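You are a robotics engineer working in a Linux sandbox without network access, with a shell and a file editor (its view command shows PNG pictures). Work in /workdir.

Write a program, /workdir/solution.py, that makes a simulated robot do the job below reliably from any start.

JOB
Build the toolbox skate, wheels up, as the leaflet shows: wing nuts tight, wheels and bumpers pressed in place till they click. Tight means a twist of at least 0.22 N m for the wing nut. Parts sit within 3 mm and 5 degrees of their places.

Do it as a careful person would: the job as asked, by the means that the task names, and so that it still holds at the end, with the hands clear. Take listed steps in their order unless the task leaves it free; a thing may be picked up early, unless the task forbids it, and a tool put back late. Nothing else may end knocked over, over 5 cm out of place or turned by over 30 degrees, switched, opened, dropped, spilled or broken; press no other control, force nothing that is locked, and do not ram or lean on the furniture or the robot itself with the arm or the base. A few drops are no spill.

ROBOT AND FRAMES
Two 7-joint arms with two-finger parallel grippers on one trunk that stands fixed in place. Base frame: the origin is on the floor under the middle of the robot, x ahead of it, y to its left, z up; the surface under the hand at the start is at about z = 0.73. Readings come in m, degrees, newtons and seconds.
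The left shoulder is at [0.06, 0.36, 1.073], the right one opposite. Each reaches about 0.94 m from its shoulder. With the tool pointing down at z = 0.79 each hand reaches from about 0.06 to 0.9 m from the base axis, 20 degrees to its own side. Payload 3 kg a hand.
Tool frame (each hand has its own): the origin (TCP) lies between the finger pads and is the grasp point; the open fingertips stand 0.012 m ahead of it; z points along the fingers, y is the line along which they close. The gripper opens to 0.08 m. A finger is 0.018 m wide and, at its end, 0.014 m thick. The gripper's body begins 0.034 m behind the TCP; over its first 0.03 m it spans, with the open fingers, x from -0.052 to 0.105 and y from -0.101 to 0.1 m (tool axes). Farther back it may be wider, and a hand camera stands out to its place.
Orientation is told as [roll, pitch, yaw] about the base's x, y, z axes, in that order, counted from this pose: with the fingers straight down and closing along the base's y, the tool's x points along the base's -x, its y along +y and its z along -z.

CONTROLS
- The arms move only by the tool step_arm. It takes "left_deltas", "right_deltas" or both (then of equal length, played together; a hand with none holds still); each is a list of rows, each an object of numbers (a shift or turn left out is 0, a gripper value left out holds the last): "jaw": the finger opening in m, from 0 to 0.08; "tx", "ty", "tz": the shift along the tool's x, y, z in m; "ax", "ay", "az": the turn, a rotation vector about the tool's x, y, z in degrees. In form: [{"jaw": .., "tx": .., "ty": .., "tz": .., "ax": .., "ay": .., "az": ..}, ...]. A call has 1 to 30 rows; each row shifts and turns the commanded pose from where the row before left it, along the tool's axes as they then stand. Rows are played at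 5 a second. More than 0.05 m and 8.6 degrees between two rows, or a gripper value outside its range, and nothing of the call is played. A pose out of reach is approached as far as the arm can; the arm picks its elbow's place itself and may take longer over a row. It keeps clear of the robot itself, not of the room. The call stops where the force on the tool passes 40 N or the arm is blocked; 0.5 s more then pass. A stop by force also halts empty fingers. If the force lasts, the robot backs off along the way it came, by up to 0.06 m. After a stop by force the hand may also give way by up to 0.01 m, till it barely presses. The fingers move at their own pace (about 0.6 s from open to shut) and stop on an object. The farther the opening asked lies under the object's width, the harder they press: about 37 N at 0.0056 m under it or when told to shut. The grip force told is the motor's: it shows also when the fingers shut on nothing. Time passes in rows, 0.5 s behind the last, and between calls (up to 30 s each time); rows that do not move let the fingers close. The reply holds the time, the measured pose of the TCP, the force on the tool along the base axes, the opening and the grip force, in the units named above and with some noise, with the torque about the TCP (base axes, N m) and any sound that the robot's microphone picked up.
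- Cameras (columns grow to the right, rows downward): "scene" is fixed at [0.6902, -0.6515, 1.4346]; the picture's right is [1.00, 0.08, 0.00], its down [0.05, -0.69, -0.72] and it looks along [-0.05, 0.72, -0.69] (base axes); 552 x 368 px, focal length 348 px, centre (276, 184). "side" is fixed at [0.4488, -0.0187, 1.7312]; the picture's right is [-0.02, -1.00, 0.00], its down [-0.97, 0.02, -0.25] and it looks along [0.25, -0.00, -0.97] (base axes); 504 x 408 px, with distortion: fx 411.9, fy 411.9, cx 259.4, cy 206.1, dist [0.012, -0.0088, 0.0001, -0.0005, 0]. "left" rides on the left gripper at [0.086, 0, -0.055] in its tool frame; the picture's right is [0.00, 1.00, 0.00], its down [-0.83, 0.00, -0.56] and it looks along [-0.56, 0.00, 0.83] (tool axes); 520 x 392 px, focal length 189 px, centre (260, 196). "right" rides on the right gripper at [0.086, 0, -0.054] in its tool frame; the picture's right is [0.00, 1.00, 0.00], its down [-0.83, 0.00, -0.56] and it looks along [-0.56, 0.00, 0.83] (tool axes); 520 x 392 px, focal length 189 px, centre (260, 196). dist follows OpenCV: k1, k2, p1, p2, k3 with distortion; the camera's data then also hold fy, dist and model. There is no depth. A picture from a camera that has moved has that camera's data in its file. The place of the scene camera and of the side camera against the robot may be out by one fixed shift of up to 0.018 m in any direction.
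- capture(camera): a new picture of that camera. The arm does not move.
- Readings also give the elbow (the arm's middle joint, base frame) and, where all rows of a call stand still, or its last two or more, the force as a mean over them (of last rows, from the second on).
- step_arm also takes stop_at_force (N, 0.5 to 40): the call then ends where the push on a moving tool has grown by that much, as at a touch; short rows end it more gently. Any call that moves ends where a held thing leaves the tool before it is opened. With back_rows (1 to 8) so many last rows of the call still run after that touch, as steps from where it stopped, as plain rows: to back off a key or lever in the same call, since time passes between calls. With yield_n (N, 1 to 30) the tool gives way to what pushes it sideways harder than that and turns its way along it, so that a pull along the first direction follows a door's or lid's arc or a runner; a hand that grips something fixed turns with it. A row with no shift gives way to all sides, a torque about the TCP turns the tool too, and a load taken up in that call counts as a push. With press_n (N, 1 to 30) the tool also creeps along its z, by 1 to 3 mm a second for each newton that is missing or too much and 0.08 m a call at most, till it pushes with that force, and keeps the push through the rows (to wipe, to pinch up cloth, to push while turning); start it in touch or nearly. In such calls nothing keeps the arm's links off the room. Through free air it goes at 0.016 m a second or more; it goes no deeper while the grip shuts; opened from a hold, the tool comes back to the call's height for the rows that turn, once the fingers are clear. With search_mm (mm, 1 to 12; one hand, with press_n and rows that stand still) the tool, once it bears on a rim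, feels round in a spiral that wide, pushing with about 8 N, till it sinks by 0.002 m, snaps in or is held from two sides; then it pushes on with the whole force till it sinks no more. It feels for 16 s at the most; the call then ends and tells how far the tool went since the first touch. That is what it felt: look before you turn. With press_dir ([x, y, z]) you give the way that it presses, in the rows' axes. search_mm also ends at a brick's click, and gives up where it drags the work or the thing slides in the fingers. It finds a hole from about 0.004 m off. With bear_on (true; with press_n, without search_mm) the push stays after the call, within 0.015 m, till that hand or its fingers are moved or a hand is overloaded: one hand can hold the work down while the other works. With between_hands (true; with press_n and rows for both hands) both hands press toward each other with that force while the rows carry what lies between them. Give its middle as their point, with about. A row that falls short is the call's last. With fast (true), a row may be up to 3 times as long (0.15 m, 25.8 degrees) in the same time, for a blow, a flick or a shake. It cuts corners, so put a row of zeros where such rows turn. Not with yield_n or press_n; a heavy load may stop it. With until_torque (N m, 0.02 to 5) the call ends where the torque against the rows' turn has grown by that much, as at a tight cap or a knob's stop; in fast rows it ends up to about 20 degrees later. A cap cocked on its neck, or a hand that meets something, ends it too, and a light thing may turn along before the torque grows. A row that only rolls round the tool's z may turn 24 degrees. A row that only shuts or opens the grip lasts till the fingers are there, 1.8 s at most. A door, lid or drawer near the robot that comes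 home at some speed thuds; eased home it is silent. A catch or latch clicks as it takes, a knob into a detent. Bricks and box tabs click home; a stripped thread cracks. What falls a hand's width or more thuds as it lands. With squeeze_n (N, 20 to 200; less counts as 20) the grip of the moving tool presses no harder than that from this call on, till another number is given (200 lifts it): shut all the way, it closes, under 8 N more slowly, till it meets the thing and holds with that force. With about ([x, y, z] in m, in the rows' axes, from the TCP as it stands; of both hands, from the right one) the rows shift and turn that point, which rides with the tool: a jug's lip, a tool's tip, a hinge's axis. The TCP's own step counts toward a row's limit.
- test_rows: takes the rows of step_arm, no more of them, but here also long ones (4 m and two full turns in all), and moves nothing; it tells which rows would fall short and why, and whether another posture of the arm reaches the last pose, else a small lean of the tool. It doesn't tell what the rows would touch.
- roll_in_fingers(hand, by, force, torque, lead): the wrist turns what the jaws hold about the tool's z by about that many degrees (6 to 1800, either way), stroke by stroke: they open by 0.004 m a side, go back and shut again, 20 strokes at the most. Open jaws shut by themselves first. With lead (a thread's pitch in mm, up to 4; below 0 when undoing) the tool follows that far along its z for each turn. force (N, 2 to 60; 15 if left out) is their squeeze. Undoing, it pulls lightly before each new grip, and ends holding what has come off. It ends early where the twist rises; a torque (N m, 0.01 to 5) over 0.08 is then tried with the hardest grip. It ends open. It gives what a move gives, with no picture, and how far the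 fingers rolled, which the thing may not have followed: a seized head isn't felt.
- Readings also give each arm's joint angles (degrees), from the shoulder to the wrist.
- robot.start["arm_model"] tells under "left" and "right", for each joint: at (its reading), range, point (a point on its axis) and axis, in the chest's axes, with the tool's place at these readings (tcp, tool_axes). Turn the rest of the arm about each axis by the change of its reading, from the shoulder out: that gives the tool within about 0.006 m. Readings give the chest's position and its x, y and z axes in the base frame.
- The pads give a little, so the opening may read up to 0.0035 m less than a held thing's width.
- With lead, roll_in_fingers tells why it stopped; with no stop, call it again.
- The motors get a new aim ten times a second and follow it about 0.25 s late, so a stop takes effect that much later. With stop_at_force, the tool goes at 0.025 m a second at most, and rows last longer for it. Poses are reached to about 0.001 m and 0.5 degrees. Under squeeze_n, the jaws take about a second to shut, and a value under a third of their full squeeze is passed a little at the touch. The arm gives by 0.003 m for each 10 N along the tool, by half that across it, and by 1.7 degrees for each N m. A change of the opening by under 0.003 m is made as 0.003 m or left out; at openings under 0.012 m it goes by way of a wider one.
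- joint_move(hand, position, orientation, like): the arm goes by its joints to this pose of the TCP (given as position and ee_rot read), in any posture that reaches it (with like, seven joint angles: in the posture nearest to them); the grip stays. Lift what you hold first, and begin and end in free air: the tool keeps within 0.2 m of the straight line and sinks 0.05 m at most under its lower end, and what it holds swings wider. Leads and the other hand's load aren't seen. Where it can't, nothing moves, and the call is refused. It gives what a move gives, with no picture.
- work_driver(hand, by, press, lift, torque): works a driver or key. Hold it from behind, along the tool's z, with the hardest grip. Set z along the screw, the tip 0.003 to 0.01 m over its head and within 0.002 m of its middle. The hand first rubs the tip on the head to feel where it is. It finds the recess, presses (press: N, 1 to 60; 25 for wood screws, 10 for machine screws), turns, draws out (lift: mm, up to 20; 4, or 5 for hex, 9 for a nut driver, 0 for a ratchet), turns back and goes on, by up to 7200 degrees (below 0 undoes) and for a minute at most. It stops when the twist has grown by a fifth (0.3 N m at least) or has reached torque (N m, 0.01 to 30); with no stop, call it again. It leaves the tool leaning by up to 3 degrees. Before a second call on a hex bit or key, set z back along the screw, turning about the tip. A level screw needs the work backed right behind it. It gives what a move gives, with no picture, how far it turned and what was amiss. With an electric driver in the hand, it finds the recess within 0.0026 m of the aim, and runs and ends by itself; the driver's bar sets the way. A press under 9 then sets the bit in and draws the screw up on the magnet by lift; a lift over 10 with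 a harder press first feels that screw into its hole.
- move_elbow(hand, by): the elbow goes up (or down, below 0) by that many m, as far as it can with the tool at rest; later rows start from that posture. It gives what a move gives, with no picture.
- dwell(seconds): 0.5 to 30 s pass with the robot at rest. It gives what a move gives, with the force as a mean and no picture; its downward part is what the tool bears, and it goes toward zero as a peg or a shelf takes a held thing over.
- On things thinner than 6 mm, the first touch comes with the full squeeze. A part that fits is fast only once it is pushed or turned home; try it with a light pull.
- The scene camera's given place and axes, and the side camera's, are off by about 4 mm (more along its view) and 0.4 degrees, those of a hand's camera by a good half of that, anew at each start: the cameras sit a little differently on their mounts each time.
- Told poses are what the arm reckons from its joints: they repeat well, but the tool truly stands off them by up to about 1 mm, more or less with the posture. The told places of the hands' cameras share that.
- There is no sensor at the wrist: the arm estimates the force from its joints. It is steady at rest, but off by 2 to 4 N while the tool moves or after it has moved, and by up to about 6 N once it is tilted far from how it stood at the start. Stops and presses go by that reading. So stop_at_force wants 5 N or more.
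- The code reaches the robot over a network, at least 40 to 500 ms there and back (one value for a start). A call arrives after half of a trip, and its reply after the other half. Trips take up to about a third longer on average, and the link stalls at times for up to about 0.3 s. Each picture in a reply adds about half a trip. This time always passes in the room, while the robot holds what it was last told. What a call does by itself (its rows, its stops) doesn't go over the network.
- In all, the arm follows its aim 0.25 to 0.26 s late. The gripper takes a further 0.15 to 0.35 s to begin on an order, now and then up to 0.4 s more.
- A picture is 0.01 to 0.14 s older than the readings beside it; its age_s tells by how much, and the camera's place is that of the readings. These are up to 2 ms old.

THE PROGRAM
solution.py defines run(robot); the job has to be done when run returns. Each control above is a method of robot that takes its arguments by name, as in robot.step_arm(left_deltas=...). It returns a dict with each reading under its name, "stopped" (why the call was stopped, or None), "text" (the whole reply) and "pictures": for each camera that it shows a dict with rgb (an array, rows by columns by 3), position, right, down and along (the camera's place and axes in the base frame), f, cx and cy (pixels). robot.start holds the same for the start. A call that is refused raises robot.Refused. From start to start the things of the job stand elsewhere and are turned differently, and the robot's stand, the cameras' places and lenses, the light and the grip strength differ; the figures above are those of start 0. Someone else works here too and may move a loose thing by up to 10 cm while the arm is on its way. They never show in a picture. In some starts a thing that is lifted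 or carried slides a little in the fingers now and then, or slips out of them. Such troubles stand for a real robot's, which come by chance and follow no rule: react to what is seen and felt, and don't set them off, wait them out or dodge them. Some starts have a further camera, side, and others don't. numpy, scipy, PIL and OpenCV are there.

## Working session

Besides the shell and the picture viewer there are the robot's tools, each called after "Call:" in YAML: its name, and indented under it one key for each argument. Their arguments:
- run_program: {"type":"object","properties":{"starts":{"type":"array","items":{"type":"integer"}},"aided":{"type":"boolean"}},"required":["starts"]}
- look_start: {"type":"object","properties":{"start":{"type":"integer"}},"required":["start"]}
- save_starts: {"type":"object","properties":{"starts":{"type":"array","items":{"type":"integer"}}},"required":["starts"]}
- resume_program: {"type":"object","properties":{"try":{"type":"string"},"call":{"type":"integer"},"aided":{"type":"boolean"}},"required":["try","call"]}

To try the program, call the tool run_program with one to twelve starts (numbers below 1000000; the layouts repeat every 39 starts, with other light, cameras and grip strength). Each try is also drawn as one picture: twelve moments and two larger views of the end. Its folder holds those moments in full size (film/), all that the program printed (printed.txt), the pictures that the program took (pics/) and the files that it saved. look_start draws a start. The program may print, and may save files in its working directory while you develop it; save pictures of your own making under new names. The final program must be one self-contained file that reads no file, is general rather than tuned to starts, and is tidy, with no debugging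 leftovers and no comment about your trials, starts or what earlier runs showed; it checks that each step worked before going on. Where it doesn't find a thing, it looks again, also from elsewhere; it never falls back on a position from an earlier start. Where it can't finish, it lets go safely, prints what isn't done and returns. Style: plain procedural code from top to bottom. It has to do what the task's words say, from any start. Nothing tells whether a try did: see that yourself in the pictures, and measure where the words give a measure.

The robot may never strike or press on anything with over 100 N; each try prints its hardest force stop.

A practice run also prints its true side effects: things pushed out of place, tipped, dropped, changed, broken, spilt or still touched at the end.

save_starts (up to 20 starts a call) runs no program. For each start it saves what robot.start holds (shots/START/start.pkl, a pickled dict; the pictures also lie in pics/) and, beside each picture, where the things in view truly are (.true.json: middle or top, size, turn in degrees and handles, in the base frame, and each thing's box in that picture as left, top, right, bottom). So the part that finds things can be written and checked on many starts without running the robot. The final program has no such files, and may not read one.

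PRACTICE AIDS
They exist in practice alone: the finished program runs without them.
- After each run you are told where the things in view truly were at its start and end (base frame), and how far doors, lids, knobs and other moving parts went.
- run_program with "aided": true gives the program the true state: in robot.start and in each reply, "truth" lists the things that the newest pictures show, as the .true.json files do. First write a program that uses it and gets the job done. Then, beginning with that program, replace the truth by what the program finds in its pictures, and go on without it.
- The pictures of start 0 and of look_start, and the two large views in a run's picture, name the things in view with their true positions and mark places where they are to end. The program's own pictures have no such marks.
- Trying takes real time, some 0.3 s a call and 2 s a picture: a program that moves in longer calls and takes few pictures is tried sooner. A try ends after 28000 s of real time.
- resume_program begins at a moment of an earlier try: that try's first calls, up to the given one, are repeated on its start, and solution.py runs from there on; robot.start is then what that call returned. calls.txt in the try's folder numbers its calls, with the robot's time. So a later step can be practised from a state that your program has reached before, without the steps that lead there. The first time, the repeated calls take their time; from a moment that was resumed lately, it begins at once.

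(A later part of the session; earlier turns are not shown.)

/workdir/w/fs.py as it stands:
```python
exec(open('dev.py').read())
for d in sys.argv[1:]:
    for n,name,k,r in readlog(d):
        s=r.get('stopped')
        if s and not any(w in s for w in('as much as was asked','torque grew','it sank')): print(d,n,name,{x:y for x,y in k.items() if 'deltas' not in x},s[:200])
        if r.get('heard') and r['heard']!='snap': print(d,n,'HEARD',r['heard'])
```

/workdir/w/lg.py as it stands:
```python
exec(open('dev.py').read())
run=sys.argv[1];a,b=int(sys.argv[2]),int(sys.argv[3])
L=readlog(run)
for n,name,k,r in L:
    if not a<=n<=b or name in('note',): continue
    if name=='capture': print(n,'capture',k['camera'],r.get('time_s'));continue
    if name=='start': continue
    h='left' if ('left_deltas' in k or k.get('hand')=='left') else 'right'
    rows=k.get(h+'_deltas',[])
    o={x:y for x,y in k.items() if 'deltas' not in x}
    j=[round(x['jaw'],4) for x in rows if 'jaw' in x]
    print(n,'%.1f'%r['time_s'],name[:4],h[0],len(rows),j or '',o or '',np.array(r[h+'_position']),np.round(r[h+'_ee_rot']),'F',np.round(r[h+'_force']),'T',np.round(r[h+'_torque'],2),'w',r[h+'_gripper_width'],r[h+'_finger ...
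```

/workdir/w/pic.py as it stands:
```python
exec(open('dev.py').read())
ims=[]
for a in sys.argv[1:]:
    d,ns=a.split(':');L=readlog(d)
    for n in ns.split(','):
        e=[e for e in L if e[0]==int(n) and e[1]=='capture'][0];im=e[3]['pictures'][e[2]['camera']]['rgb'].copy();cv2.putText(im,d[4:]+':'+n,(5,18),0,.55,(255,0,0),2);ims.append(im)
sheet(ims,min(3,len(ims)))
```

Call:
run_program:
  starts: [193,199,201,203,206,208,210,213]

```text
start 193: the program ran to its end; ended at 1960 s after 623 calls; force stops 2, the hardest at 40 N; side effects: none; picture: runs/044_start193/film.png
truly, at the start (base frame, m): wheel fork middle [0.379, 0.112, 0.751], turned -49.0 degrees; wheel fork middle [0.519, 0.383, 0.751], turned -98.0 degrees; wheel fork middle [0.673, 0.412, 0.751], turned 95.0 degrees; wheel fork middle [0.551, 0.29, 0.751], turned 106.0 degrees; wing nut middle [0.654, -0.189, 0.739], turned -16.0 degrees; wing nut middle [0.454, -0.055, 0.739], turned 169.0 degrees; wing nut middle [0.775, -0.231, 0.739], turned 17.0 degrees; wing nut middle [0.475, -0.116, 0.739], turned -155.0 degrees; skate wheel middle [0.842, 0.31, 0.75], turned 99.0 degrees; skate wheel middle [0.424, 0.009, 0.75], turned -111.0 degrees; skate wheel middle [0.668, 0.295, 0.75], turned -25.0 degrees; skate wheel middle [0.732, -0.104, 0.749], turned -53.0 degrees; corner bumper middle [0.614, -0.352, 0.737], turned 118.0 degrees; corner bumper middle [0.382, -0.167, 0.737], turned 39.0 degrees; corner bumper middle [0.718, -0.246, 0.737], turned -20.0 degrees; corner bumper middle [0.642, -0.244, 0.737], turned -60.0 degrees
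truly, at the end (base frame, m): wheel fork middle [0.555, 0.127, 0.759], turned 0.0 degrees; wheel fork middle [0.637, 0.127, 0.759], turned 0.0 degrees; wheel fork middle [0.637, -0.047, 0.759], turned -180.0 degrees; wheel fork middle [0.555, -0.047, 0.759], turned 180.0 degrees; wing nut middle [0.637, 0.095, 0.751], turned 131.0 degrees; wing nut middle [0.555, 0.095, 0.751], turned 125.0 degrees; wing nut middle [0.637, -0.015, 0.751], turned 13.0 degrees; wing nut middle [0.555, -0.015, 0.751], turned -174.0 degrees; skate wheel middle [0.555, -0.073, 0.773], turned 1.0 degrees; skate wheel middle [0.637, -0.073, 0.773], turned 0.0 degrees; skate wheel middle [0.637, 0.153, 0.773], turned -1.0 degrees; skate wheel middle [0.555, 0.153, 0.773], turned -1.0 degrees; corner bumper middle [0.533, -0.118, 0.745], turned -16.0 degrees; corner bumper middle [0.659, 0.198, 0.745], turned 174.0 degrees; corner bumper middle [0.533, 0.198, 0.745], turned 132.0 degrees; corner bumper middle [0.659, -0.118, 0.745], turned -150.0 degrees
Trying again: practice drop.
Trying again: practice drop.
Trying again: practice drop.
Trying again: practice drop.
Trying again: practice drop.
Trying again: practice drop.
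Trying again: practice drop.
Trying again: practice drop.
Trying again: practice drop.
Trying again: the wheel is not where it was seen.
{'fork': 4, 'wing nut': 4, 'wheel': 4, 'bumper': 4} failures 11

start 199: the program ran to its end; ended at 1772 s after 671 calls; force stops 1, the hardest at 41 N; side effects: none; picture: runs/044_start199/film.png
truly, at the start (base frame, m): wheel fork middle [0.846, 0.377, 0.751], turned 163.0 degrees; wheel fork middle [0.495, 0.275, 0.751], turned -9.0 degrees; wheel fork middle [0.816, 0.211, 0.751], turned 94.0 degrees; wheel fork middle [0.723, 0.324, 0.751], turned 79.0 degrees; wing nut middle [0.614, -0.264, 0.739], turned 98.0 degrees; wing nut middle [0.438, -0.15, 0.739], turned -123.0 degrees; wing nut middle [0.831, -0.379, 0.739], turned -158.0 degrees; wing nut middle [0.668, -0.262, 0.739], turned -171.0 degrees; skate wheel middle [0.497, 0.159, 0.75], turned 46.0 degrees; skate wheel middle [0.842, 0.054, 0.76], turned -91.0 degrees; skate wheel middle [0.841, -0.016, 0.76], turned -91.0 degrees; skate wheel middle [0.755, -0.251, 0.75], turned -23.0 degrees; corner bumper middle [0.589, -0.358, 0.737], turned 133.0 degrees; corner bumper middle [0.662, -0.421, 0.737], turned -63.0 degrees; corner bumper middle [0.449, -0.225, 0.737], turned 174.0 degrees; corner bumper middle [0.554, -0.242, 0.737], turned 101.0 degrees
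truly, at the end (base frame, m): wheel fork middle [0.602, -0.097, 0.759], turned -180.0 degrees; wheel fork middle [0.684, -0.096, 0.759], turned -180.0 degrees; wheel fork middle [0.683, 0.078, 0.759], turned 1.0 degrees; wheel fork middle [0.601, 0.078, 0.759], turned 0.0 degrees; wing nut middle [0.601, 0.045, 0.751], turned 118.0 degrees; wing nut middle [0.602, -0.065, 0.751], turned 0.0 degrees; wing nut middle [0.684, -0.064, 0.751], turned 159.0 degrees; wing nut middle [0.683, 0.046, 0.751], turned 170.0 degrees; skate wheel middle [0.601, 0.104, 0.773], turned 0.0 degrees; skate wheel middle [0.683, 0.104, 0.773], turned 0.0 degrees; skate wheel middle [0.684, -0.122, 0.773], turned 0.0 degrees; skate wheel middle [0.602, -0.123, 0.773], turned 0.0 degrees; corner bumper middle [0.707, -0.167, 0.745], turned 165.0 degrees; corner bumper middle [0.579, 0.148, 0.745], turned 18.0 degrees; corner bumper middle [0.705, 0.149, 0.745], turned -113.0 degrees; corner bumper middle [0.581, -0.168, 0.745], turned -167.0 degrees
Trying again: practice drop.
Trying again: practice drop.
Trying again: practice drop.
Trying again: practice drop.
Trying again: the wing nut has slid too far in the fingers.
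Trying again: the wing nut has left the fingers.
Trying again: stopped in row 11 (left hand): the held thing left the tool; the commanded pose is now the measured one.
Trying again: practice drop.
Trying again: practice drop.
Trying again: practice drop.
Trying again: practice drop.
Trying again: practice drop.
Trying again: stopped in row 24 (right hand): the held thing left the tool; the commanded pose is now the measured one.
{'fork': 4, 'wing nut': 4, 'wheel': 4, 'bumper': 4} failures 13

start 201: the program ran to its end; ended at 2008 s after 699 calls; force stops 1, the hardest at 59 N; side effects: none; picture: runs/044_start201/film.png
truly, at the start (base frame, m): wheel fork middle [0.63, 0.379, 0.751], turned -168.0 degrees; wheel fork middle [0.748, 0.274, 0.751], turned -166.0 degrees; wheel fork middle [0.433, 0.284, 0.751], turned -32.0 degrees; wheel fork middle [0.692, 0.403, 0.751], turned -179.0 degrees; wing nut middle [0.754, -0.354, 0.739], turned -127.0 degrees; wing nut middle [0.477, 0.047, 0.739], turned -95.0 degrees; wing nut middle [0.87, -0.224, 0.739], turned 91.0 degrees; wing nut middle [0.495, -0.103, 0.739], turned -129.0 degrees; skate wheel middle [0.605, 0.269, 0.75], turned -43.0 degrees; skate wheel middle [0.857, 0.415, 0.75], turned 137.0 degrees; skate wheel middle [0.782, 0.015, 0.76], turned -89.0 degrees; skate wheel middle [0.794, -0.157, 0.75], turned 88.0 degrees; corner bumper middle [0.668, -0.316, 0.737], turned -143.0 degrees; corner bumper middle [0.567, -0.283, 0.737], turned -1.0 degrees; corner bumper middle [0.708, -0.206, 0.737], turned 130.0 degrees; corner bumper middle [0.417, -0.115, 0.737], turned 50.0 degrees
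truly, at the end (base frame, m): wheel fork middle [0.685, 0.124, 0.759], turned 0.0 degrees; wheel fork middle [0.684, -0.049, 0.759], turned 180.0 degrees; wheel fork middle [0.603, 0.125, 0.759], turned 0.0 degrees; wheel fork middle [0.603, -0.049, 0.759], turned -179.0 degrees; wing nut middle [0.685, -0.017, 0.751], turned -82.0 degrees; wing nut middle [0.603, 0.093, 0.751], turned -59.0 degrees; wing nut middle [0.685, 0.093, 0.751], turned -26.0 degrees; wing nut middle [0.603, -0.017, 0.751], turned -36.0 degrees; skate wheel middle [0.603, 0.151, 0.773], turned 1.0 degrees; skate wheel middle [0.685, 0.15, 0.773], turned 0.0 degrees; skate wheel middle [0.684, -0.075, 0.773], turned 0.0 degrees; skate wheel middle [0.603, -0.075, 0.773], turned 0.0 degrees; corner bumper middle [0.58, -0.12, 0.745], turned -15.0 degrees; corner bumper middle [0.581, 0.196, 0.745], turned 0.0 degrees; corner bumper middle [0.706, -0.12, 0.745], turned 40.0 degrees; ball bearing middle [0.685, 0.63, 0.739], turned 90.0 degrees
Trying again: practice drop.
Trying again: the jaws missed the wing nut.
Trying again: practice drop.
Trying again: practice drop.
Trying again: practice drop.
Trying again: stopped in row 30 (right hand): the held thing left the tool; the commanded pose is now the measured one.
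Trying again: practice drop.
Trying again: practice drop.
Trying again: practice drop.
Trying again: practice drop.
Trying again: practice drop.
{'fork': 4, 'wing nut': 4, 'wheel': 4, 'bumper': 4} failures 11

start 203: the program ran to its end; ended at 1615 s after 598 calls; force stops 0; side effects: none; picture: runs/044_start203/film.png
truly, at the start (base frame, m): wheel fork middle [0.47, 0.228, 0.751], turned -170.0 degrees; wheel fork middle [0.573, 0.263, 0.751], turned 10.0 degrees; wheel fork middle [0.808, 0.172, 0.751], turned 153.0 degrees; wheel fork middle [0.795, 0.315, 0.751], turned -89.0 degrees; wing nut middle [0.491, -0.291, 0.739], turned -152.0 degrees; wing nut middle [0.582, -0.296, 0.739], turned -105.0 degrees; wing nut middle [0.646, -0.238, 0.739], turned -28.0 degrees; wing nut middle [0.702, -0.279, 0.739], turned 12.0 degrees; skate wheel middle [0.648, 0.26, 0.75], turned 134.0 degrees; skate wheel middle [0.775, -0.027, 0.76], turned -84.0 degrees; skate wheel middle [0.782, -0.097, 0.76], turned -84.0 degrees; skate wheel middle [0.827, -0.2, 0.749], turned -64.0 degrees; corner bumper middle [0.856, -0.308, 0.737], turned 64.0 degrees; corner bumper middle [0.42, -0.061, 0.737], turned -172.0 degrees; corner bumper middle [0.671, -0.384, 0.737], turned 1.0 degrees; corner bumper middle [0.79, -0.375, 0.737], turned 67.0 degrees
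truly, at the end (base frame, m): wheel fork middle [0.688, -0.097, 0.759], turned -180.0 degrees; wheel fork middle [0.605, 0.077, 0.759], turned 0.0 degrees; wheel fork middle [0.605, -0.098, 0.759], turned -180.0 degrees; wheel fork middle [0.687, 0.077, 0.759], turned 0.0 degrees; wing nut middle [0.605, 0.045, 0.751], turned 116.0 degrees; wing nut middle [0.687, -0.065, 0.751], turned 141.0 degrees; wing nut middle [0.687, 0.045, 0.751], turned -48.0 degrees; wing nut middle [0.605, -0.065, 0.751], turned 178.0 degrees; skate wheel middle [0.687, 0.103, 0.773], turned -179.0 degrees; skate wheel middle [0.689, -0.123, 0.773], turned -1.0 degrees; skate wheel middle [0.605, 0.103, 0.774], turned -1.0 degrees; skate wheel middle [0.605, -0.124, 0.773], turned 0.0 degrees; corner bumper middle [0.584, -0.168, 0.745], turned 124.0 degrees; corner bumper middle [0.708, 0.148, 0.745], turned 11.0 degrees; corner bumper middle [0.71, -0.168, 0.745], turned 16.0 degrees; corner bumper middle [0.582, 0.148, 0.745], turned 127.0 degrees
Trying again: the fork is not where it was seen.
Trying again: practice drop.
Trying again: stopped in row 10 (right hand): the held thing left the tool; the commanded pose is now the measured one.
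Trying again: stopped in row 26 (left hand): the held thing left the tool; the commanded pose is now the measured one.
Trying again: practice drop.
Trying again: practice drop.
Trying again: practice drop.
Trying again: practice drop.
Trying again: practice drop.
Trying again: practice drop.
Trying again: practice drop.
Trying again: practice drop.
{'fork': 4, 'wing nut': 4, 'wheel': 4, 'bumper': 4} failures 12

start 206: the program ran to its end; ended at 1439 s after 484 calls; force stops 0; side effects: none; picture: runs/044_start206/film.png
truly, at the start (base frame, m): wheel fork middle [0.407, 0.119, 0.751], turned -126.0 degrees; wheel fork middle [0.588, 0.281, 0.751], turned -93.0 degrees; wheel fork middle [0.725, 0.297, 0.751], turned 12.0 degrees; wheel fork middle [0.81, 0.373, 0.751], turned -28.0 degrees; wing nut middle [0.528, -0.242, 0.739], turned 112.0 degrees; wing nut middle [0.603, -0.233, 0.739], turned -46.0 degrees; wing nut middle [0.44, -0.116, 0.739], turned 145.0 degrees; wing nut middle [0.619, -0.321, 0.739], turned 21.0 degrees; skate wheel middle [0.723, 0.053, 0.76], turned -88.0 degrees; skate wheel middle [0.725, -0.017, 0.76], turned -88.0 degrees; skate wheel middle [0.726, -0.125, 0.756], turned -146.0 degrees; skate wheel middle [0.756, -0.211, 0.749], turned -86.0 degrees; corner bumper middle [0.39, -0.009, 0.737], turned -81.0 degrees; corner bumper middle [0.678, -0.312, 0.737], turned -99.0 degrees; corner bumper middle [0.439, -0.184, 0.737], turned -166.0 degrees; corner bumper middle [0.362, -0.252, 0.737], turned -34.0 degrees
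truly, at the end (base frame, m): wheel fork middle [0.554, 0.126, 0.759], turned 0.0 degrees; wheel fork middle [0.553, -0.048, 0.759], turned 180.0 degrees; wheel fork middle [0.635, 0.127, 0.759], turned 0.0 degrees; wheel fork middle [0.635, -0.047, 0.759], turned 180.0 degrees; wing nut middle [0.635, -0.015, 0.751], turned 166.0 degrees; wing nut middle [0.636, 0.095, 0.751], turned -70.0 degrees; wing nut middle [0.553, -0.015, 0.751], turned 157.0 degrees; wing nut middle [0.554, 0.095, 0.751], turned 121.0 degrees; skate wheel middle [0.553, -0.074, 0.773], turned 0.0 degrees; skate wheel middle [0.635, -0.073, 0.773], turned 180.0 degrees; skate wheel middle [0.635, 0.153, 0.773], turned 179.0 degrees; skate wheel middle [0.554, 0.152, 0.773], turned 0.0 degrees; corner bumper middle [0.532, 0.198, 0.745], turned -17.0 degrees; corner bumper middle [0.657, -0.118, 0.745], turned 172.0 degrees; corner bumper middle [0.658, 0.198, 0.745], turned 77.0 degrees; corner bumper middle [0.531, -0.118, 0.745], turned -155.0 degrees
Trying again: stopped in row 26 (right hand): the held thing left the tool; the commanded pose is now the measured one.
Trying again: practice drop.
Trying again: stopped in row 4 (left hand): the held thing left the tool; the commanded pose is now the measured one.
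Trying again: practice drop.
Trying again: stopped in row 17 (left hand): the held thing left the tool; the commanded pose is now the measured one.
Trying again: stopped in row 16 (left hand): the held thing left the tool; the commanded pose is now the measured one.
Trying again: practice drop.
{'fork': 4, 'wing nut': 4, 'wheel': 4, 'bumper': 4} failures 7

start 208: the program ran to its end; ended at 1732 s after 636 calls; force stops 2, the hardest at 40 N; side effects: none; picture: runs/044_start208/film.png
truly, at the start (base frame, m): wheel fork middle [0.718, 0.402, 0.751], turned 93.0 degrees; wheel fork middle [0.461, 0.291, 0.751], turned -91.0 degrees; wheel fork middle [0.579, 0.33, 0.751], turned -17.0 degrees; wheel fork middle [0.464, 0.405, 0.751], turned 44.0 degrees; wing nut middle [0.452, 0.082, 0.739], turned -101.0 degrees; wing nut middle [0.53, -0.239, 0.739], turned 61.0 degrees; wing nut middle [0.451, -0.164, 0.739], turned -97.0 degrees; wing nut middle [0.582, -0.333, 0.739], turned 41.0 degrees; skate wheel middle [0.731, 0.243, 0.75], turned 158.0 degrees; skate wheel middle [0.712, 0.048, 0.749], turned -179.0 degrees; skate wheel middle [0.751, -0.145, 0.75], turned 1.0 degrees; skate wheel middle [0.451, -0.083, 0.75], turned -11.0 degrees; corner bumper middle [0.605, -0.201, 0.737], turned 32.0 degrees; corner bumper middle [0.722, -0.264, 0.737], turned -4.0 degrees; corner bumper middle [0.68, -0.366, 0.737], turned -116.0 degrees; corner bumper middle [0.835, -0.211, 0.737], turned 109.0 degrees
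truly, at the end (base frame, m): wheel fork middle [0.554, -0.05, 0.759], turned 180.0 degrees; wheel fork middle [0.554, 0.123, 0.759], turned 0.0 degrees; wheel fork middle [0.636, 0.123, 0.759], turned -1.0 degrees; wheel fork middle [0.635, -0.051, 0.759], turned 180.0 degrees; wing nut middle [0.554, 0.092, 0.751], turned -17.0 degrees; wing nut middle [0.636, 0.092, 0.751], turned 8.0 degrees; wing nut middle [0.553, -0.018, 0.751], turned -57.0 degrees; wing nut middle [0.635, -0.018, 0.751], turned 87.0 degrees; skate wheel middle [0.554, -0.076, 0.773], turned 180.0 degrees; skate wheel middle [0.636, 0.149, 0.773], turned 1.0 degrees; skate wheel middle [0.635, -0.077, 0.773], turned 1.0 degrees; skate wheel middle [0.554, 0.149, 0.773], turned 0.0 degrees; corner bumper middle [0.658, 0.195, 0.745], turned -15.0 degrees; corner bumper middle [0.657, -0.121, 0.745], turned -92.0 degrees; corner bumper middle [0.532, 0.195, 0.745], turned 46.0 degrees; corner bumper middle [0.531, -0.121, 0.745], turned 166.0 degrees
Trying again: practice drop.
Trying again: practice drop.
Trying again: the wing nut has slid too far in the fingers.
Trying again: practice drop.
Trying again: practice drop.
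Trying again: practice drop.
Trying again: practice drop.
Trying again: the wing nut has slid too far in the fingers.
Trying again: practice drop.
Trying again: practice drop.
Trying again: stopped in row 2 (left hand): the force on the tool passed its limit at 40 N (the readings are from after the stop); the commanded pose is now the measured one.
Trying again: the wing nut has left the fingers.
Trying again: practice drop.
{'fork': 4, 'wing nut': 4, 'wheel': 4, 'bumper': 4} failures 13

start 210: the program ran to its end; ended at 1828 s after 586 calls; force stops 0; side effects: none; picture: runs/044_start210/film.png
truly, at the start (base frame, m): wheel fork middle [0.394, 0.083, 0.751], turned 84.0 degrees; wheel fork middle [0.602, 0.196, 0.751], turned 105.0 degrees; wheel fork middle [0.802, 0.24, 0.751], turned 80.0 degrees; wheel fork middle [0.663, 0.281, 0.751], turned -57.0 degrees; wing nut middle [0.48, 0.015, 0.739], turned 132.0 degrees; wing nut middle [0.537, -0.321, 0.739], turned -41.0 degrees; wing nut middle [0.869, -0.319, 0.739], turned -23.0 degrees; wing nut middle [0.81, -0.467, 0.739], turned -24.0 degrees; skate wheel middle [0.724, 0.163, 0.75], turned -110.0 degrees; skate wheel middle [0.741, -0.278, 0.75], turned -104.0 degrees; skate wheel middle [0.706, -0.046, 0.749], turned -172.0 degrees; skate wheel middle [0.705, -0.369, 0.75], turned -54.0 degrees; corner bumper middle [0.65, -0.298, 0.737], turned 20.0 degrees; corner bumper middle [0.416, -0.201, 0.737], turned -170.0 degrees; corner bumper middle [0.383, -0.362, 0.737], turned 119.0 degrees; corner bumper middle [0.475, -0.283, 0.737], turned 70.0 degrees
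truly, at the end (base frame, m): wheel fork middle [0.636, -0.146, 0.759], turned 180.0 degrees; wheel fork middle [0.554, -0.146, 0.759], turned -180.0 degrees; wheel fork middle [0.554, 0.028, 0.759], turned 0.0 degrees; wheel fork middle [0.635, 0.028, 0.759], turned 0.0 degrees; wing nut middle [0.554, -0.004, 0.751], turned 163.0 degrees; wing nut middle [0.636, -0.004, 0.751], turned -38.0 degrees; wing nut middle [0.554, -0.114, 0.751], turned 137.0 degrees; wing nut middle [0.636, -0.114, 0.751], turned -21.0 degrees; skate wheel middle [0.636, -0.172, 0.773], turned 1.0 degrees; skate wheel middle [0.554, -0.172, 0.773], turned 0.0 degrees; skate wheel middle [0.635, 0.054, 0.773], turned 0.0 degrees; skate wheel middle [0.554, 0.054, 0.773], turned 0.0 degrees; corner bumper middle [0.658, -0.217, 0.745], turned -69.0 degrees; corner bumper middle [0.532, -0.217, 0.745], turned 64.0 degrees; corner bumper middle [0.532, 0.099, 0.745], turned 88.0 degrees; corner bumper middle [0.658, 0.099, 0.745], turned -80.0 degrees
Trying again: practice drop.
Trying again: practice drop.
Trying again: practice drop.
Trying again: practice drop.
Trying again: practice drop.
Trying again: practice drop.
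Trying again: practice drop.
Trying again: practice drop.
{'fork': 4, 'wing nut': 4, 'wheel': 4, 'bumper': 4} failures 8

start 213: the program ran to its end; ended at 2062 s after 720 calls; force stops 0; side effects: none; picture: runs/044_start213/film.png
truly, at the start (base frame, m): wheel fork middle [0.516, 0.396, 0.751], turned -173.0 degrees; wheel fork middle [0.578, 0.513, 0.751], turned -139.0 degrees; wheel fork middle [0.609, 0.386, 0.751], turned -27.0 degrees; wheel fork middle [0.751, 0.399, 0.751], turned 65.0 degrees; wing nut middle [0.868, -0.139, 0.739], turned 70.0 degrees; wing nut middle [0.625, -0.22, 0.739], turned 91.0 degrees; wing nut middle [0.5, -0.161, 0.739], turned -129.0 degrees; wing nut middle [0.691, -0.154, 0.739], turned -53.0 degrees; skate wheel middle [0.735, 0.31, 0.75], turned -75.0 degrees; skate wheel middle [0.706, 0.217, 0.749], turned -175.0 degrees; skate wheel middle [0.755, 0.104, 0.76], turned -90.0 degrees; skate wheel middle [0.709, -0.027, 0.75], turned 140.0 degrees; corner bumper middle [0.452, -0.081, 0.737], turned 33.0 degrees; corner bumper middle [0.771, -0.202, 0.737], turned -84.0 degrees; corner bumper middle [0.693, -0.091, 0.737], turned -82.0 degrees; corner bumper middle [0.541, -0.068, 0.737], turned 12.0 degrees
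truly, at the end (base frame, m): wheel fork middle [0.554, 0.226, 0.759], turned 0.0 degrees; wheel fork middle [0.635, 0.052, 0.759], turned -180.0 degrees; wheel fork middle [0.553, 0.052, 0.759], turned 180.0 degrees; wheel fork middle [0.635, 0.225, 0.759], turned 0.0 degrees; wing nut middle [0.553, 0.084, 0.751], turned 140.0 degrees; wing nut middle [0.554, 0.194, 0.751], turned 154.0 degrees; wing nut middle [0.636, 0.194, 0.751], turned -14.0 degrees; wing nut middle [0.635, 0.084, 0.751], turned -51.0 degrees; skate wheel middle [0.635, 0.026, 0.773], turned 179.0 degrees; skate wheel middle [0.553, 0.026, 0.773], turned 0.0 degrees; skate wheel middle [0.636, 0.251, 0.773], turned 0.0 degrees; skate wheel middle [0.554, 0.252, 0.773], turned 179.0 degrees; corner bumper middle [0.532, 0.297, 0.745], turned -93.0 degrees; corner bumper middle [0.531, -0.019, 0.745], turned 92.0 degrees; corner bumper middle [0.657, -0.019, 0.745], turned 13.0 degrees; corner bumper middle [0.658, 0.297, 0.745], turned 83.0 degrees
Trying again: practice drop.
Trying again: practice drop.
Trying again: practice drop.
Trying again: practice drop.
Trying again: practice drop.
Trying again: practice drop.
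Trying again: the fingers met something over the wheel.
Trying again: the fingers met something over the wheel.
Trying again: the fingers met something over the wheel.
Trying again: the fingers met something over the wheel.
Trying again: the fingers met something over the wheel.
Trying again: the fingers met something over the wheel.
Trying again: the fingers met something over the wheel.
Trying again: the fingers met something over the wheel.
Trying again: practice drop.
Trying again: practice drop.
{'fork': 4, 'wing nut': 4, 'wheel': 4, 'bumper': 4} failures 19
```

```bash
cd /workdir/w; python3 fs.py 044_start193 044_start199 044_start201 044_start208 | grep -v HEARD | grep -v "left the tool" | cut -c1-170; grep -E "PLAN|met|refind|FAILED|spot|tumbled|TIPPED|grip" ../runs/044_start213/notes.txt | awk '/ wheel/{f=1} f' | cut -c1-110 | head -70; grep -h "fork there" ../runs/044_*/notes.txt | awk '{print $5}' | sort -n | head -8 | tr '\n' ' '
```

```text
044_start193 61 step_arm {} stopped in row 1 (left hand): the force on the tool passed its limit at 40 N (the readings are from after the stop); the commanded pose is now
044_start193 206 step_arm {'press_n': 6} stopped in row 19 (right hand): the force on the tool passed its limit at 40 N (the readings are from after the stop); the comman
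044_start199 376 step_arm {} stopped in row 1 (left hand): the force on the tool passed its limit at 41 N (the readings are from after the stop); the commanded pose is no
044_start201 273 step_arm {} stopped in row 1 (right hand): the force on the tool passed its limit at 59 N (the readings are from after the stop); the commanded pose is n
044_start208 306 step_arm {'press_n': 6} stopped in row 16 (right hand): the force on the tool passed its limit at 40 N (the readings are from after the stop); the comman
044_start208 410 step_arm {} stopped in row 2 (left hand): the force on the tool passed its limit at 40 N (the readings are from after the stop); the commanded pose is no
304 883s PLAN wheel left 0 22 1.26 [0.755 0.103 0.761]
307 896s refind wheel 0.91 [-0.4 0.3 -0.2] 1.62
309 901s grip wheel 48.50 25.80 [0.8 0.1 0.4]
315 912s PLAN wheel left None 11 6.72 [0.706 0.217 0.750]
318 930s refind wheel 0.84 [-0.9 0.6 0.3] 1.28
321 936s grip wheel 48.50 26.00 [0.2 0.7 -0.3]
323 944s TIPPED wheel 30 [429.6 161.8 776.7]
323 944s FAILED practice drop
328 954s spot wheel [0.443 0.150 0.750] 0.91
328 954s PLAN wheel right None 16 7.23 [0.446 0.140 0.749]
331 976s refind wheel 0.90 [0.5 0.4 0.3] 7.12
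334 982s grip wheel 49.20 25.90 [0.6 -0.8 -0.2]
335 986s TIPPED wheel 10 [409.3 127.1 779.5]
335 986s FAILED practice drop
342 1006s spot wheel [0.425 0.122 0.750] 0.79
342 1006s PLAN wheel right 3 22 1.29 [0.420 0.125 0.755]
346 1018s refind wheel 0.97 [-0.0 -0.6 -0.3] 0.73
348 1024s grip wheel 48.50 25.80 [0.3 -0.6 0.3]
356 1040s PLAN wheel right None 9 8.75 [0.710 -0.027 0.751]
359 1061s refind wheel 0.90 [-0.7 -0.3 0.1] 7.98
361 1066s grip wheel 48.50 25.80 [0.3 -0.8 -0.2]
367 1082s PLAN wheel right 1 22 1.19 [0.410 0.127 0.755]
369 1086s refind wheel 0.94 [-4.8 -1.0 -0.1] 3.67
372 1092s grip wheel 48.80 25.90 [-0.3 0.5 -0.3]
373 1097s TIPPED wheel 15 [619.7 16.4 821.0]
373 1097s FAILED practice drop
378 1106s PLAN wheel left None 9 8.97 [0.735 0.310 0.751]
382 1122s refind wheel 0.89 [-0.8 -0.8 0.4] 3.86
384 1127s grip wheel 48.50 26.20 [-0.1 0.2 0.9]
389 1143s PLAN wheel right 1 22 1.62 [0.410 0.127 0.755]
393 1156s refind wheel 0.93 [2.6 -1.4 -0.2] 3.69
396 1162s grip wheel 48.80 26.00 [0.7 -0.4 0.0]
421 1208s spot wheel [0.678 -0.318 0.750] 0.95
421 1208s PLAN wheel right None 11 7.59 [0.698 -0.298 0.751]
426 1228s refind wheel 0.82 [-3.5 2.4 -0.1] 0.54
428 1232s met [-0.2 -0.0 14.1] [-2.0 -0.7 1.6]
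429 1233s FAILED the fingers met something over the wheel
433 1240s spot wheel [0.703 -0.300 0.750] 0.93
433 1240s PLAN wheel right None 9 9.73 [0.694 -0.295 0.750]
435 1247s refind wheel 0.90 [-1.0 0.4 0.2] 3.16
436 1250s met [-0.7 -0.6 14.6] [0.0 -0.2 -0.1]
437 1252s FAILED the fingers met something over the wheel
441 1258s spot wheel [0.700 -0.300 0.750] 0.93
441 1258s PLAN wheel right None 14 12.35 [0.692 -0.294 0.750]
443 1269s refind wheel 0.92 [-0.6 0.2 -0.0] 1.38
445 1274s met [0.6 1.3 7.3] [0.0 -0.9 0.7]
446 1275s FAILED the fingers met something over the wheel
450 1282s spot wheel [0.675 -0.270 0.750] 0.88
450 1282s PLAN wheel right None 23 23.80 [0.691 -0.293 0.750]
452 1318s refind wheel 0.92 [-2.7 1.6 0.0] 7.19
454 1322s met [-0.8 -0.0 15.4] [-0.3 0.0 -1.8]
455 1324s FAILED the fingers met something over the wheel
459 1330s spot wheel [0.695 -0.298 0.750] 0.93
459 1330s PLAN wheel right None 24 23.67 [0.687 -0.292 0.750]
462 1368s refind wheel 0.91 [-2.3 1.5 -0.1] 6.73
464 1372s met [0.3 -0.4 16.9] [-0.6 -1.1 -1.1]
465 1373s FAILED the fingers met something over the wheel
469 1380s spot wheel [0.695 -0.295 0.750] 0.86
469 1380s PLAN wheel right None 25 23.31 [0.684 -0.290 0.751]
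471 1412s refind wheel 0.90 [-2.0 1.1 -0.2] 3.98
473 1416s met [-0.7 0.5 12.4] [-1.8 0.0 3.7]
474 1417s FAILED the fingers met something over the wheel
478 1424s spot wheel [0.693 -0.293 0.750] 0.86
478 1424s PLAN wheel right None 26 23.36 [0.681 -0.288 0.751]
480 1457s refind wheel 0.90 [-2.1 0.9 -0.4] 1.87
482 1461s met [0.7 0.6 13.5] [-0.4 0.6 -1.0]
483 1462s FAILED the fingers met something over the wheel
487 1469s spot wheel [0.688 -0.293 0.750] 0.87
487 1469s PLAN wheel right None 28 23.88 [0.678 -0.286 0.750]
490 1507s refind wheel 0.91 [-3.0 1.5 -0.1] 3.40
0.34 0.35 0.36 0.65 0.66 0.68 0.69 0.70 
```

View /workdir/runs/044_start201/film.png

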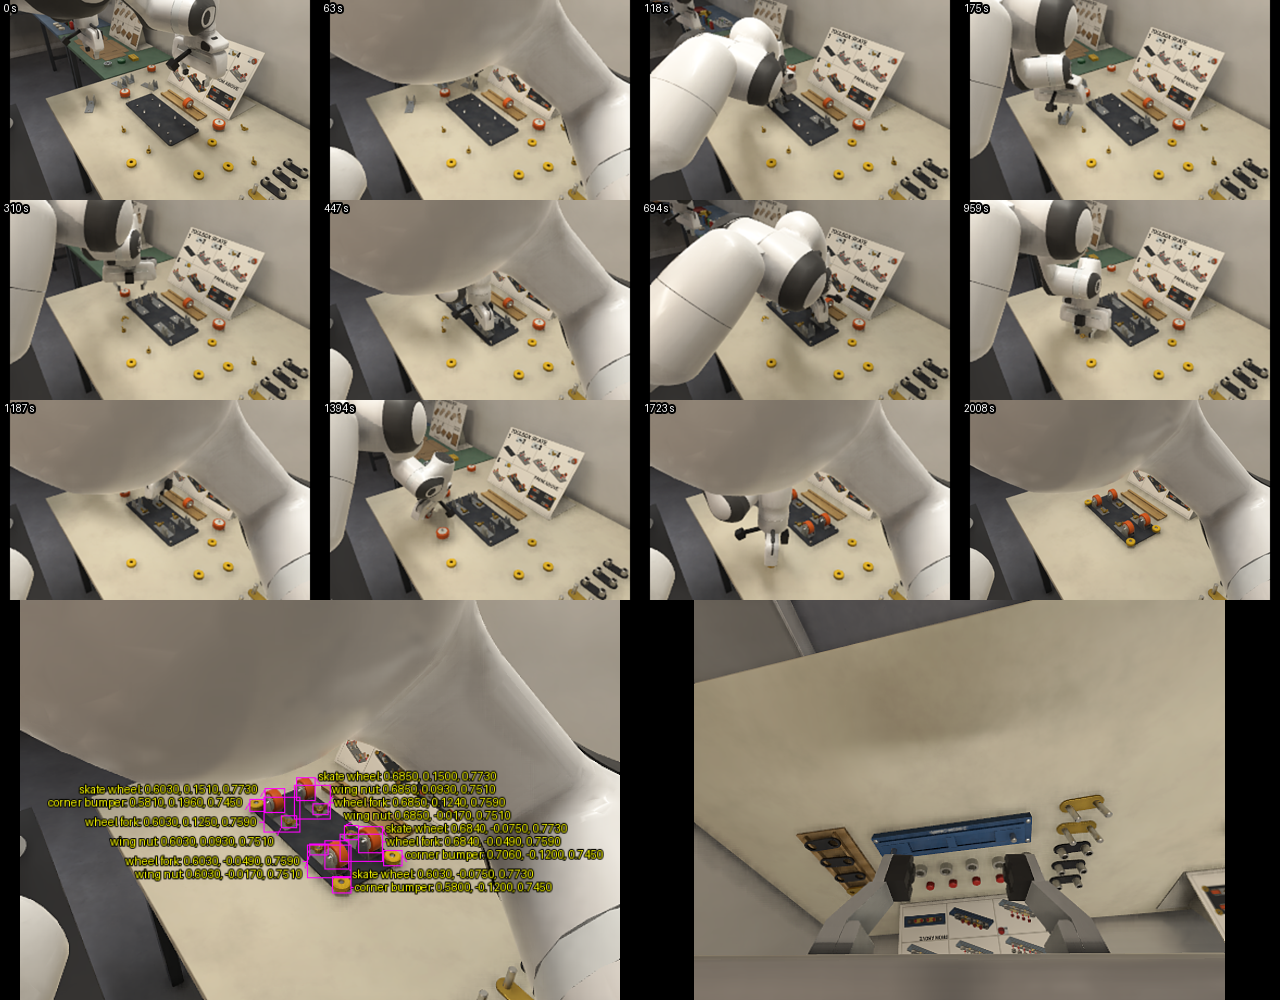

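```bash
cd /workdir/w; grep -E "bumper" ../runs/044_start201/notes.txt | grep -E "PLAN|seat" | cut -c1-100; python3 lg.py 044_start201 266 275 | cut -c1-200; awk '$1>=262 && $1<=276' ../runs/044_start201/notes.txt | cut -c1-140; python3 lg.py 044_start193 58 62 | cut -c1-200; python3 lg.py 044_start199 373 377 | cut -c1-200;  python3 lg.py 044_start208 407 411 | cut -c1-200; python3 pic.py 044_start213:426,435,443
```

```text
584 1715s PLAN bumper left 0 1 0.21 [0.418 -0.116 0.737]
604 1764s seat bumper 0.90 [0.1 0.4 0.0]
604 1764s PLAN bumper right 1 1 0.34 [0.709 -0.207 0.737]
626 1821s seat bumper 0.90 [0.4 -0.6 0.0]
626 1821s PLAN bumper right 3 1 1.92 [0.669 -0.318 0.737]
644 1865s PLAN bumper right 3 7 5.83 [0.622 -0.113 0.745]
656 1893s seat bumper 0.86 [-0.1 -0.3 0.0]
656 1893s PLAN bumper right 2 1 2.49 [0.568 -0.284 0.737]
676 1945s PLAN bumper right 2 1 2.29 [0.552 0.153 0.737]
697 1999s seat bumper 0.94 [-0.1 0.7 0.0]
266 798.0 step r 12 [0.08]  [0.4625 0.0229 0.8152] [  -0.    0. -140.] F [ 0. -1. -1.] T [-0.05  0.12  0.09] w 0.0795 0.1 J   
267 capture right None
268 808.8 step r 19 [0.047]  [0.4636 0.0183 0.7965] [  0. -20.  91.] F [ 0. -1.  1.] T [-0.05  0.2   0.12] w 0.0466 0.1 J   
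269 capture right None
270 810.2 step r 1   [0.4637 0.0179 0.7966] [ -0. -20.  90.] F [-0. -1.  0.] T [-0.18  0.21 -0.05] w 0.0466 0.0 J   
271 813.2 step r 11  {'stop_at_force': 10} [0.4636 0.0182 0.7478] [  0. -20.  91.] F [-0. -1.  0.] T [0.08 0.12 0.1 ] w 0.0466 0.1 J   
272 816.2 step r 11  {'stop_at_force': 5} [0.4636 0.0177 0.7447] [  0. -20.  90.] F [-0. -3.  4.] T [-0.07  0.33  0.15] w 0.0466 0.2 J  stopped in row 11 (right hand): the force on the tool changed by
273 817.7 step r 1 [0.0]  [0.4633 0.0179 0.7447] [  0. -20.  90.] F [-1. -1.  0.] T [-0.02  0.05 -0.03] w 0.0 29.8 J  stopped in row 1 (right hand): the force on the tool passed its limit at 59 N (the
274 818.6 step r 1 [0.0]  [0.4633 0.0181 0.7447] [  0. -20.  90.] F [-1. -1.  0.] T [-0.01  0.06 -0.02] w 0.0 30.1 J   
275 821.0 step r 6 [0.047]  [0.4624 0.0175 0.7897] [  0. -20.  90.] F [-1. -0. -2.] T [-0.09  0.08 -0.06] w 0.0466 0.0 J   
267 798s tumbled 0.26 0.80 [463.7 20.1 739.1] 89.47
267 798s PLAN wing nut right None 80 11.69 [0.464 0.020 0.739]
269 809s refind wing nut 0.77 [-0.0 -0.1 0.0] 1.26
274 819s grip wing nut 0.00 30.10 [-0.3 -0.2 -1.9]
275 821s FAILED the jaws missed the wing nut
58 capture left None
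59 196.5 step l 1   [0.6456 0.409  0.7989] [   0.    0. -175.] F [ 0. -0. -0.] T [ 0.15 -0.15 -0.11] w 0.0481 0.0 J   
60 199.7 step l 11  {'stop_at_force': 10} [0.6453 0.4082 0.7497] [   0.    0. -174.] F [-1. -1.  1.] T [ 0.1  -0.16 -0.02] w 0.0481 0.1 J   
61 201.3 step l 1 [0.0]  [0.6453 0.4085 0.7499] [   0.    0. -174.] F [ 0. -1. -0.] T [ 0.26 -0.05 -0.15] w 0.036 40.6 J  stopped in row 1 (left hand): the force on the tool passed its limit at 40 N (
62 202.6 step l 1 [0.0]  [0.6454 0.4085 0.7499] [   0.    0. -174.] F [-1. -1. -0.] T [ 0.23 -0.14 -0.14] w 0.036 39.9 J   
373 capture left None
374 998.9 step l 11  {'stop_at_force': 10} [ 0.4626 -0.0076  0.7451] [ -0. -10.  30.] F [-0.  0.  0.] T [-0.05 -0.07  0.11] w 0.0471 0.0 J   
375 1001.1 step l 9  {'stop_at_force': 5} [ 0.4632 -0.008   0.744 ] [ -0. -10.  30.] F [-1.  0.  1.] T [-0.06 -0.2   0.02] w 0.0471 0.1 J  stopped in row 8 (left hand): the force on the tool changed b
376 1002.6 step l 1 [0.0]  [ 0.4645 -0.0081  0.7496] [ -0. -10.  30.] F [-1.  2.  5.] T [-0.11 -0.36  0.17] w 0.0152 32.5 J  stopped in row 1 (left hand): the force on the tool passed its limit at 41 
377 1003.4 step l 1 [0.0]  [ 0.4645 -0.0082  0.7496] [ -0. -10.  30.] F [-2.  2.  7.] T [-0.12 -0.34  0.15] w 0.0152 33.6 J   
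407 1063.3 step l 12  {'stop_at_force': 10} [ 0.4973 -0.0705  0.7465] [  0. -10.  13.] F [-1.  0.  0.] T [-0.06 -0.07  0.29] w 0.0472 0.0 J   
408 1066.1 step l 10  {'stop_at_force': 5} [ 0.4973 -0.0705  0.7435] [  0. -10.  13.] F [-1.  0.  1.] T [-0.01 -0.13  0.31] w 0.0468 0.0 J  stopped in row 10 (left hand): the force on the tool changed
409 1067.6 step l 1 [0.0]  [ 0.4971 -0.0706  0.7441] [  0. -10.  13.] F [-2.  0.  1.] T [ 0.07 -0.16  0.3 ] w 0.0328 26.4 J   
410 1068.7 step l 20   [ 0.4967 -0.0703  0.7506] [  1. -10.  13.] F [-5.  4.  9.] T [ 0.38 -0.12  0.32] w 0.0216 26.5 J  stopped in row 2 (left hand): the force on the tool passed its limit at 40 N (t
411 1073.2 step l 15   [0.4128 0.0971 0.7607] [ -0.  50. -31.] F [-4. -0.  3.] T [-0.19 -0.43 -0.16] w 0.0152 26.8 J   
```

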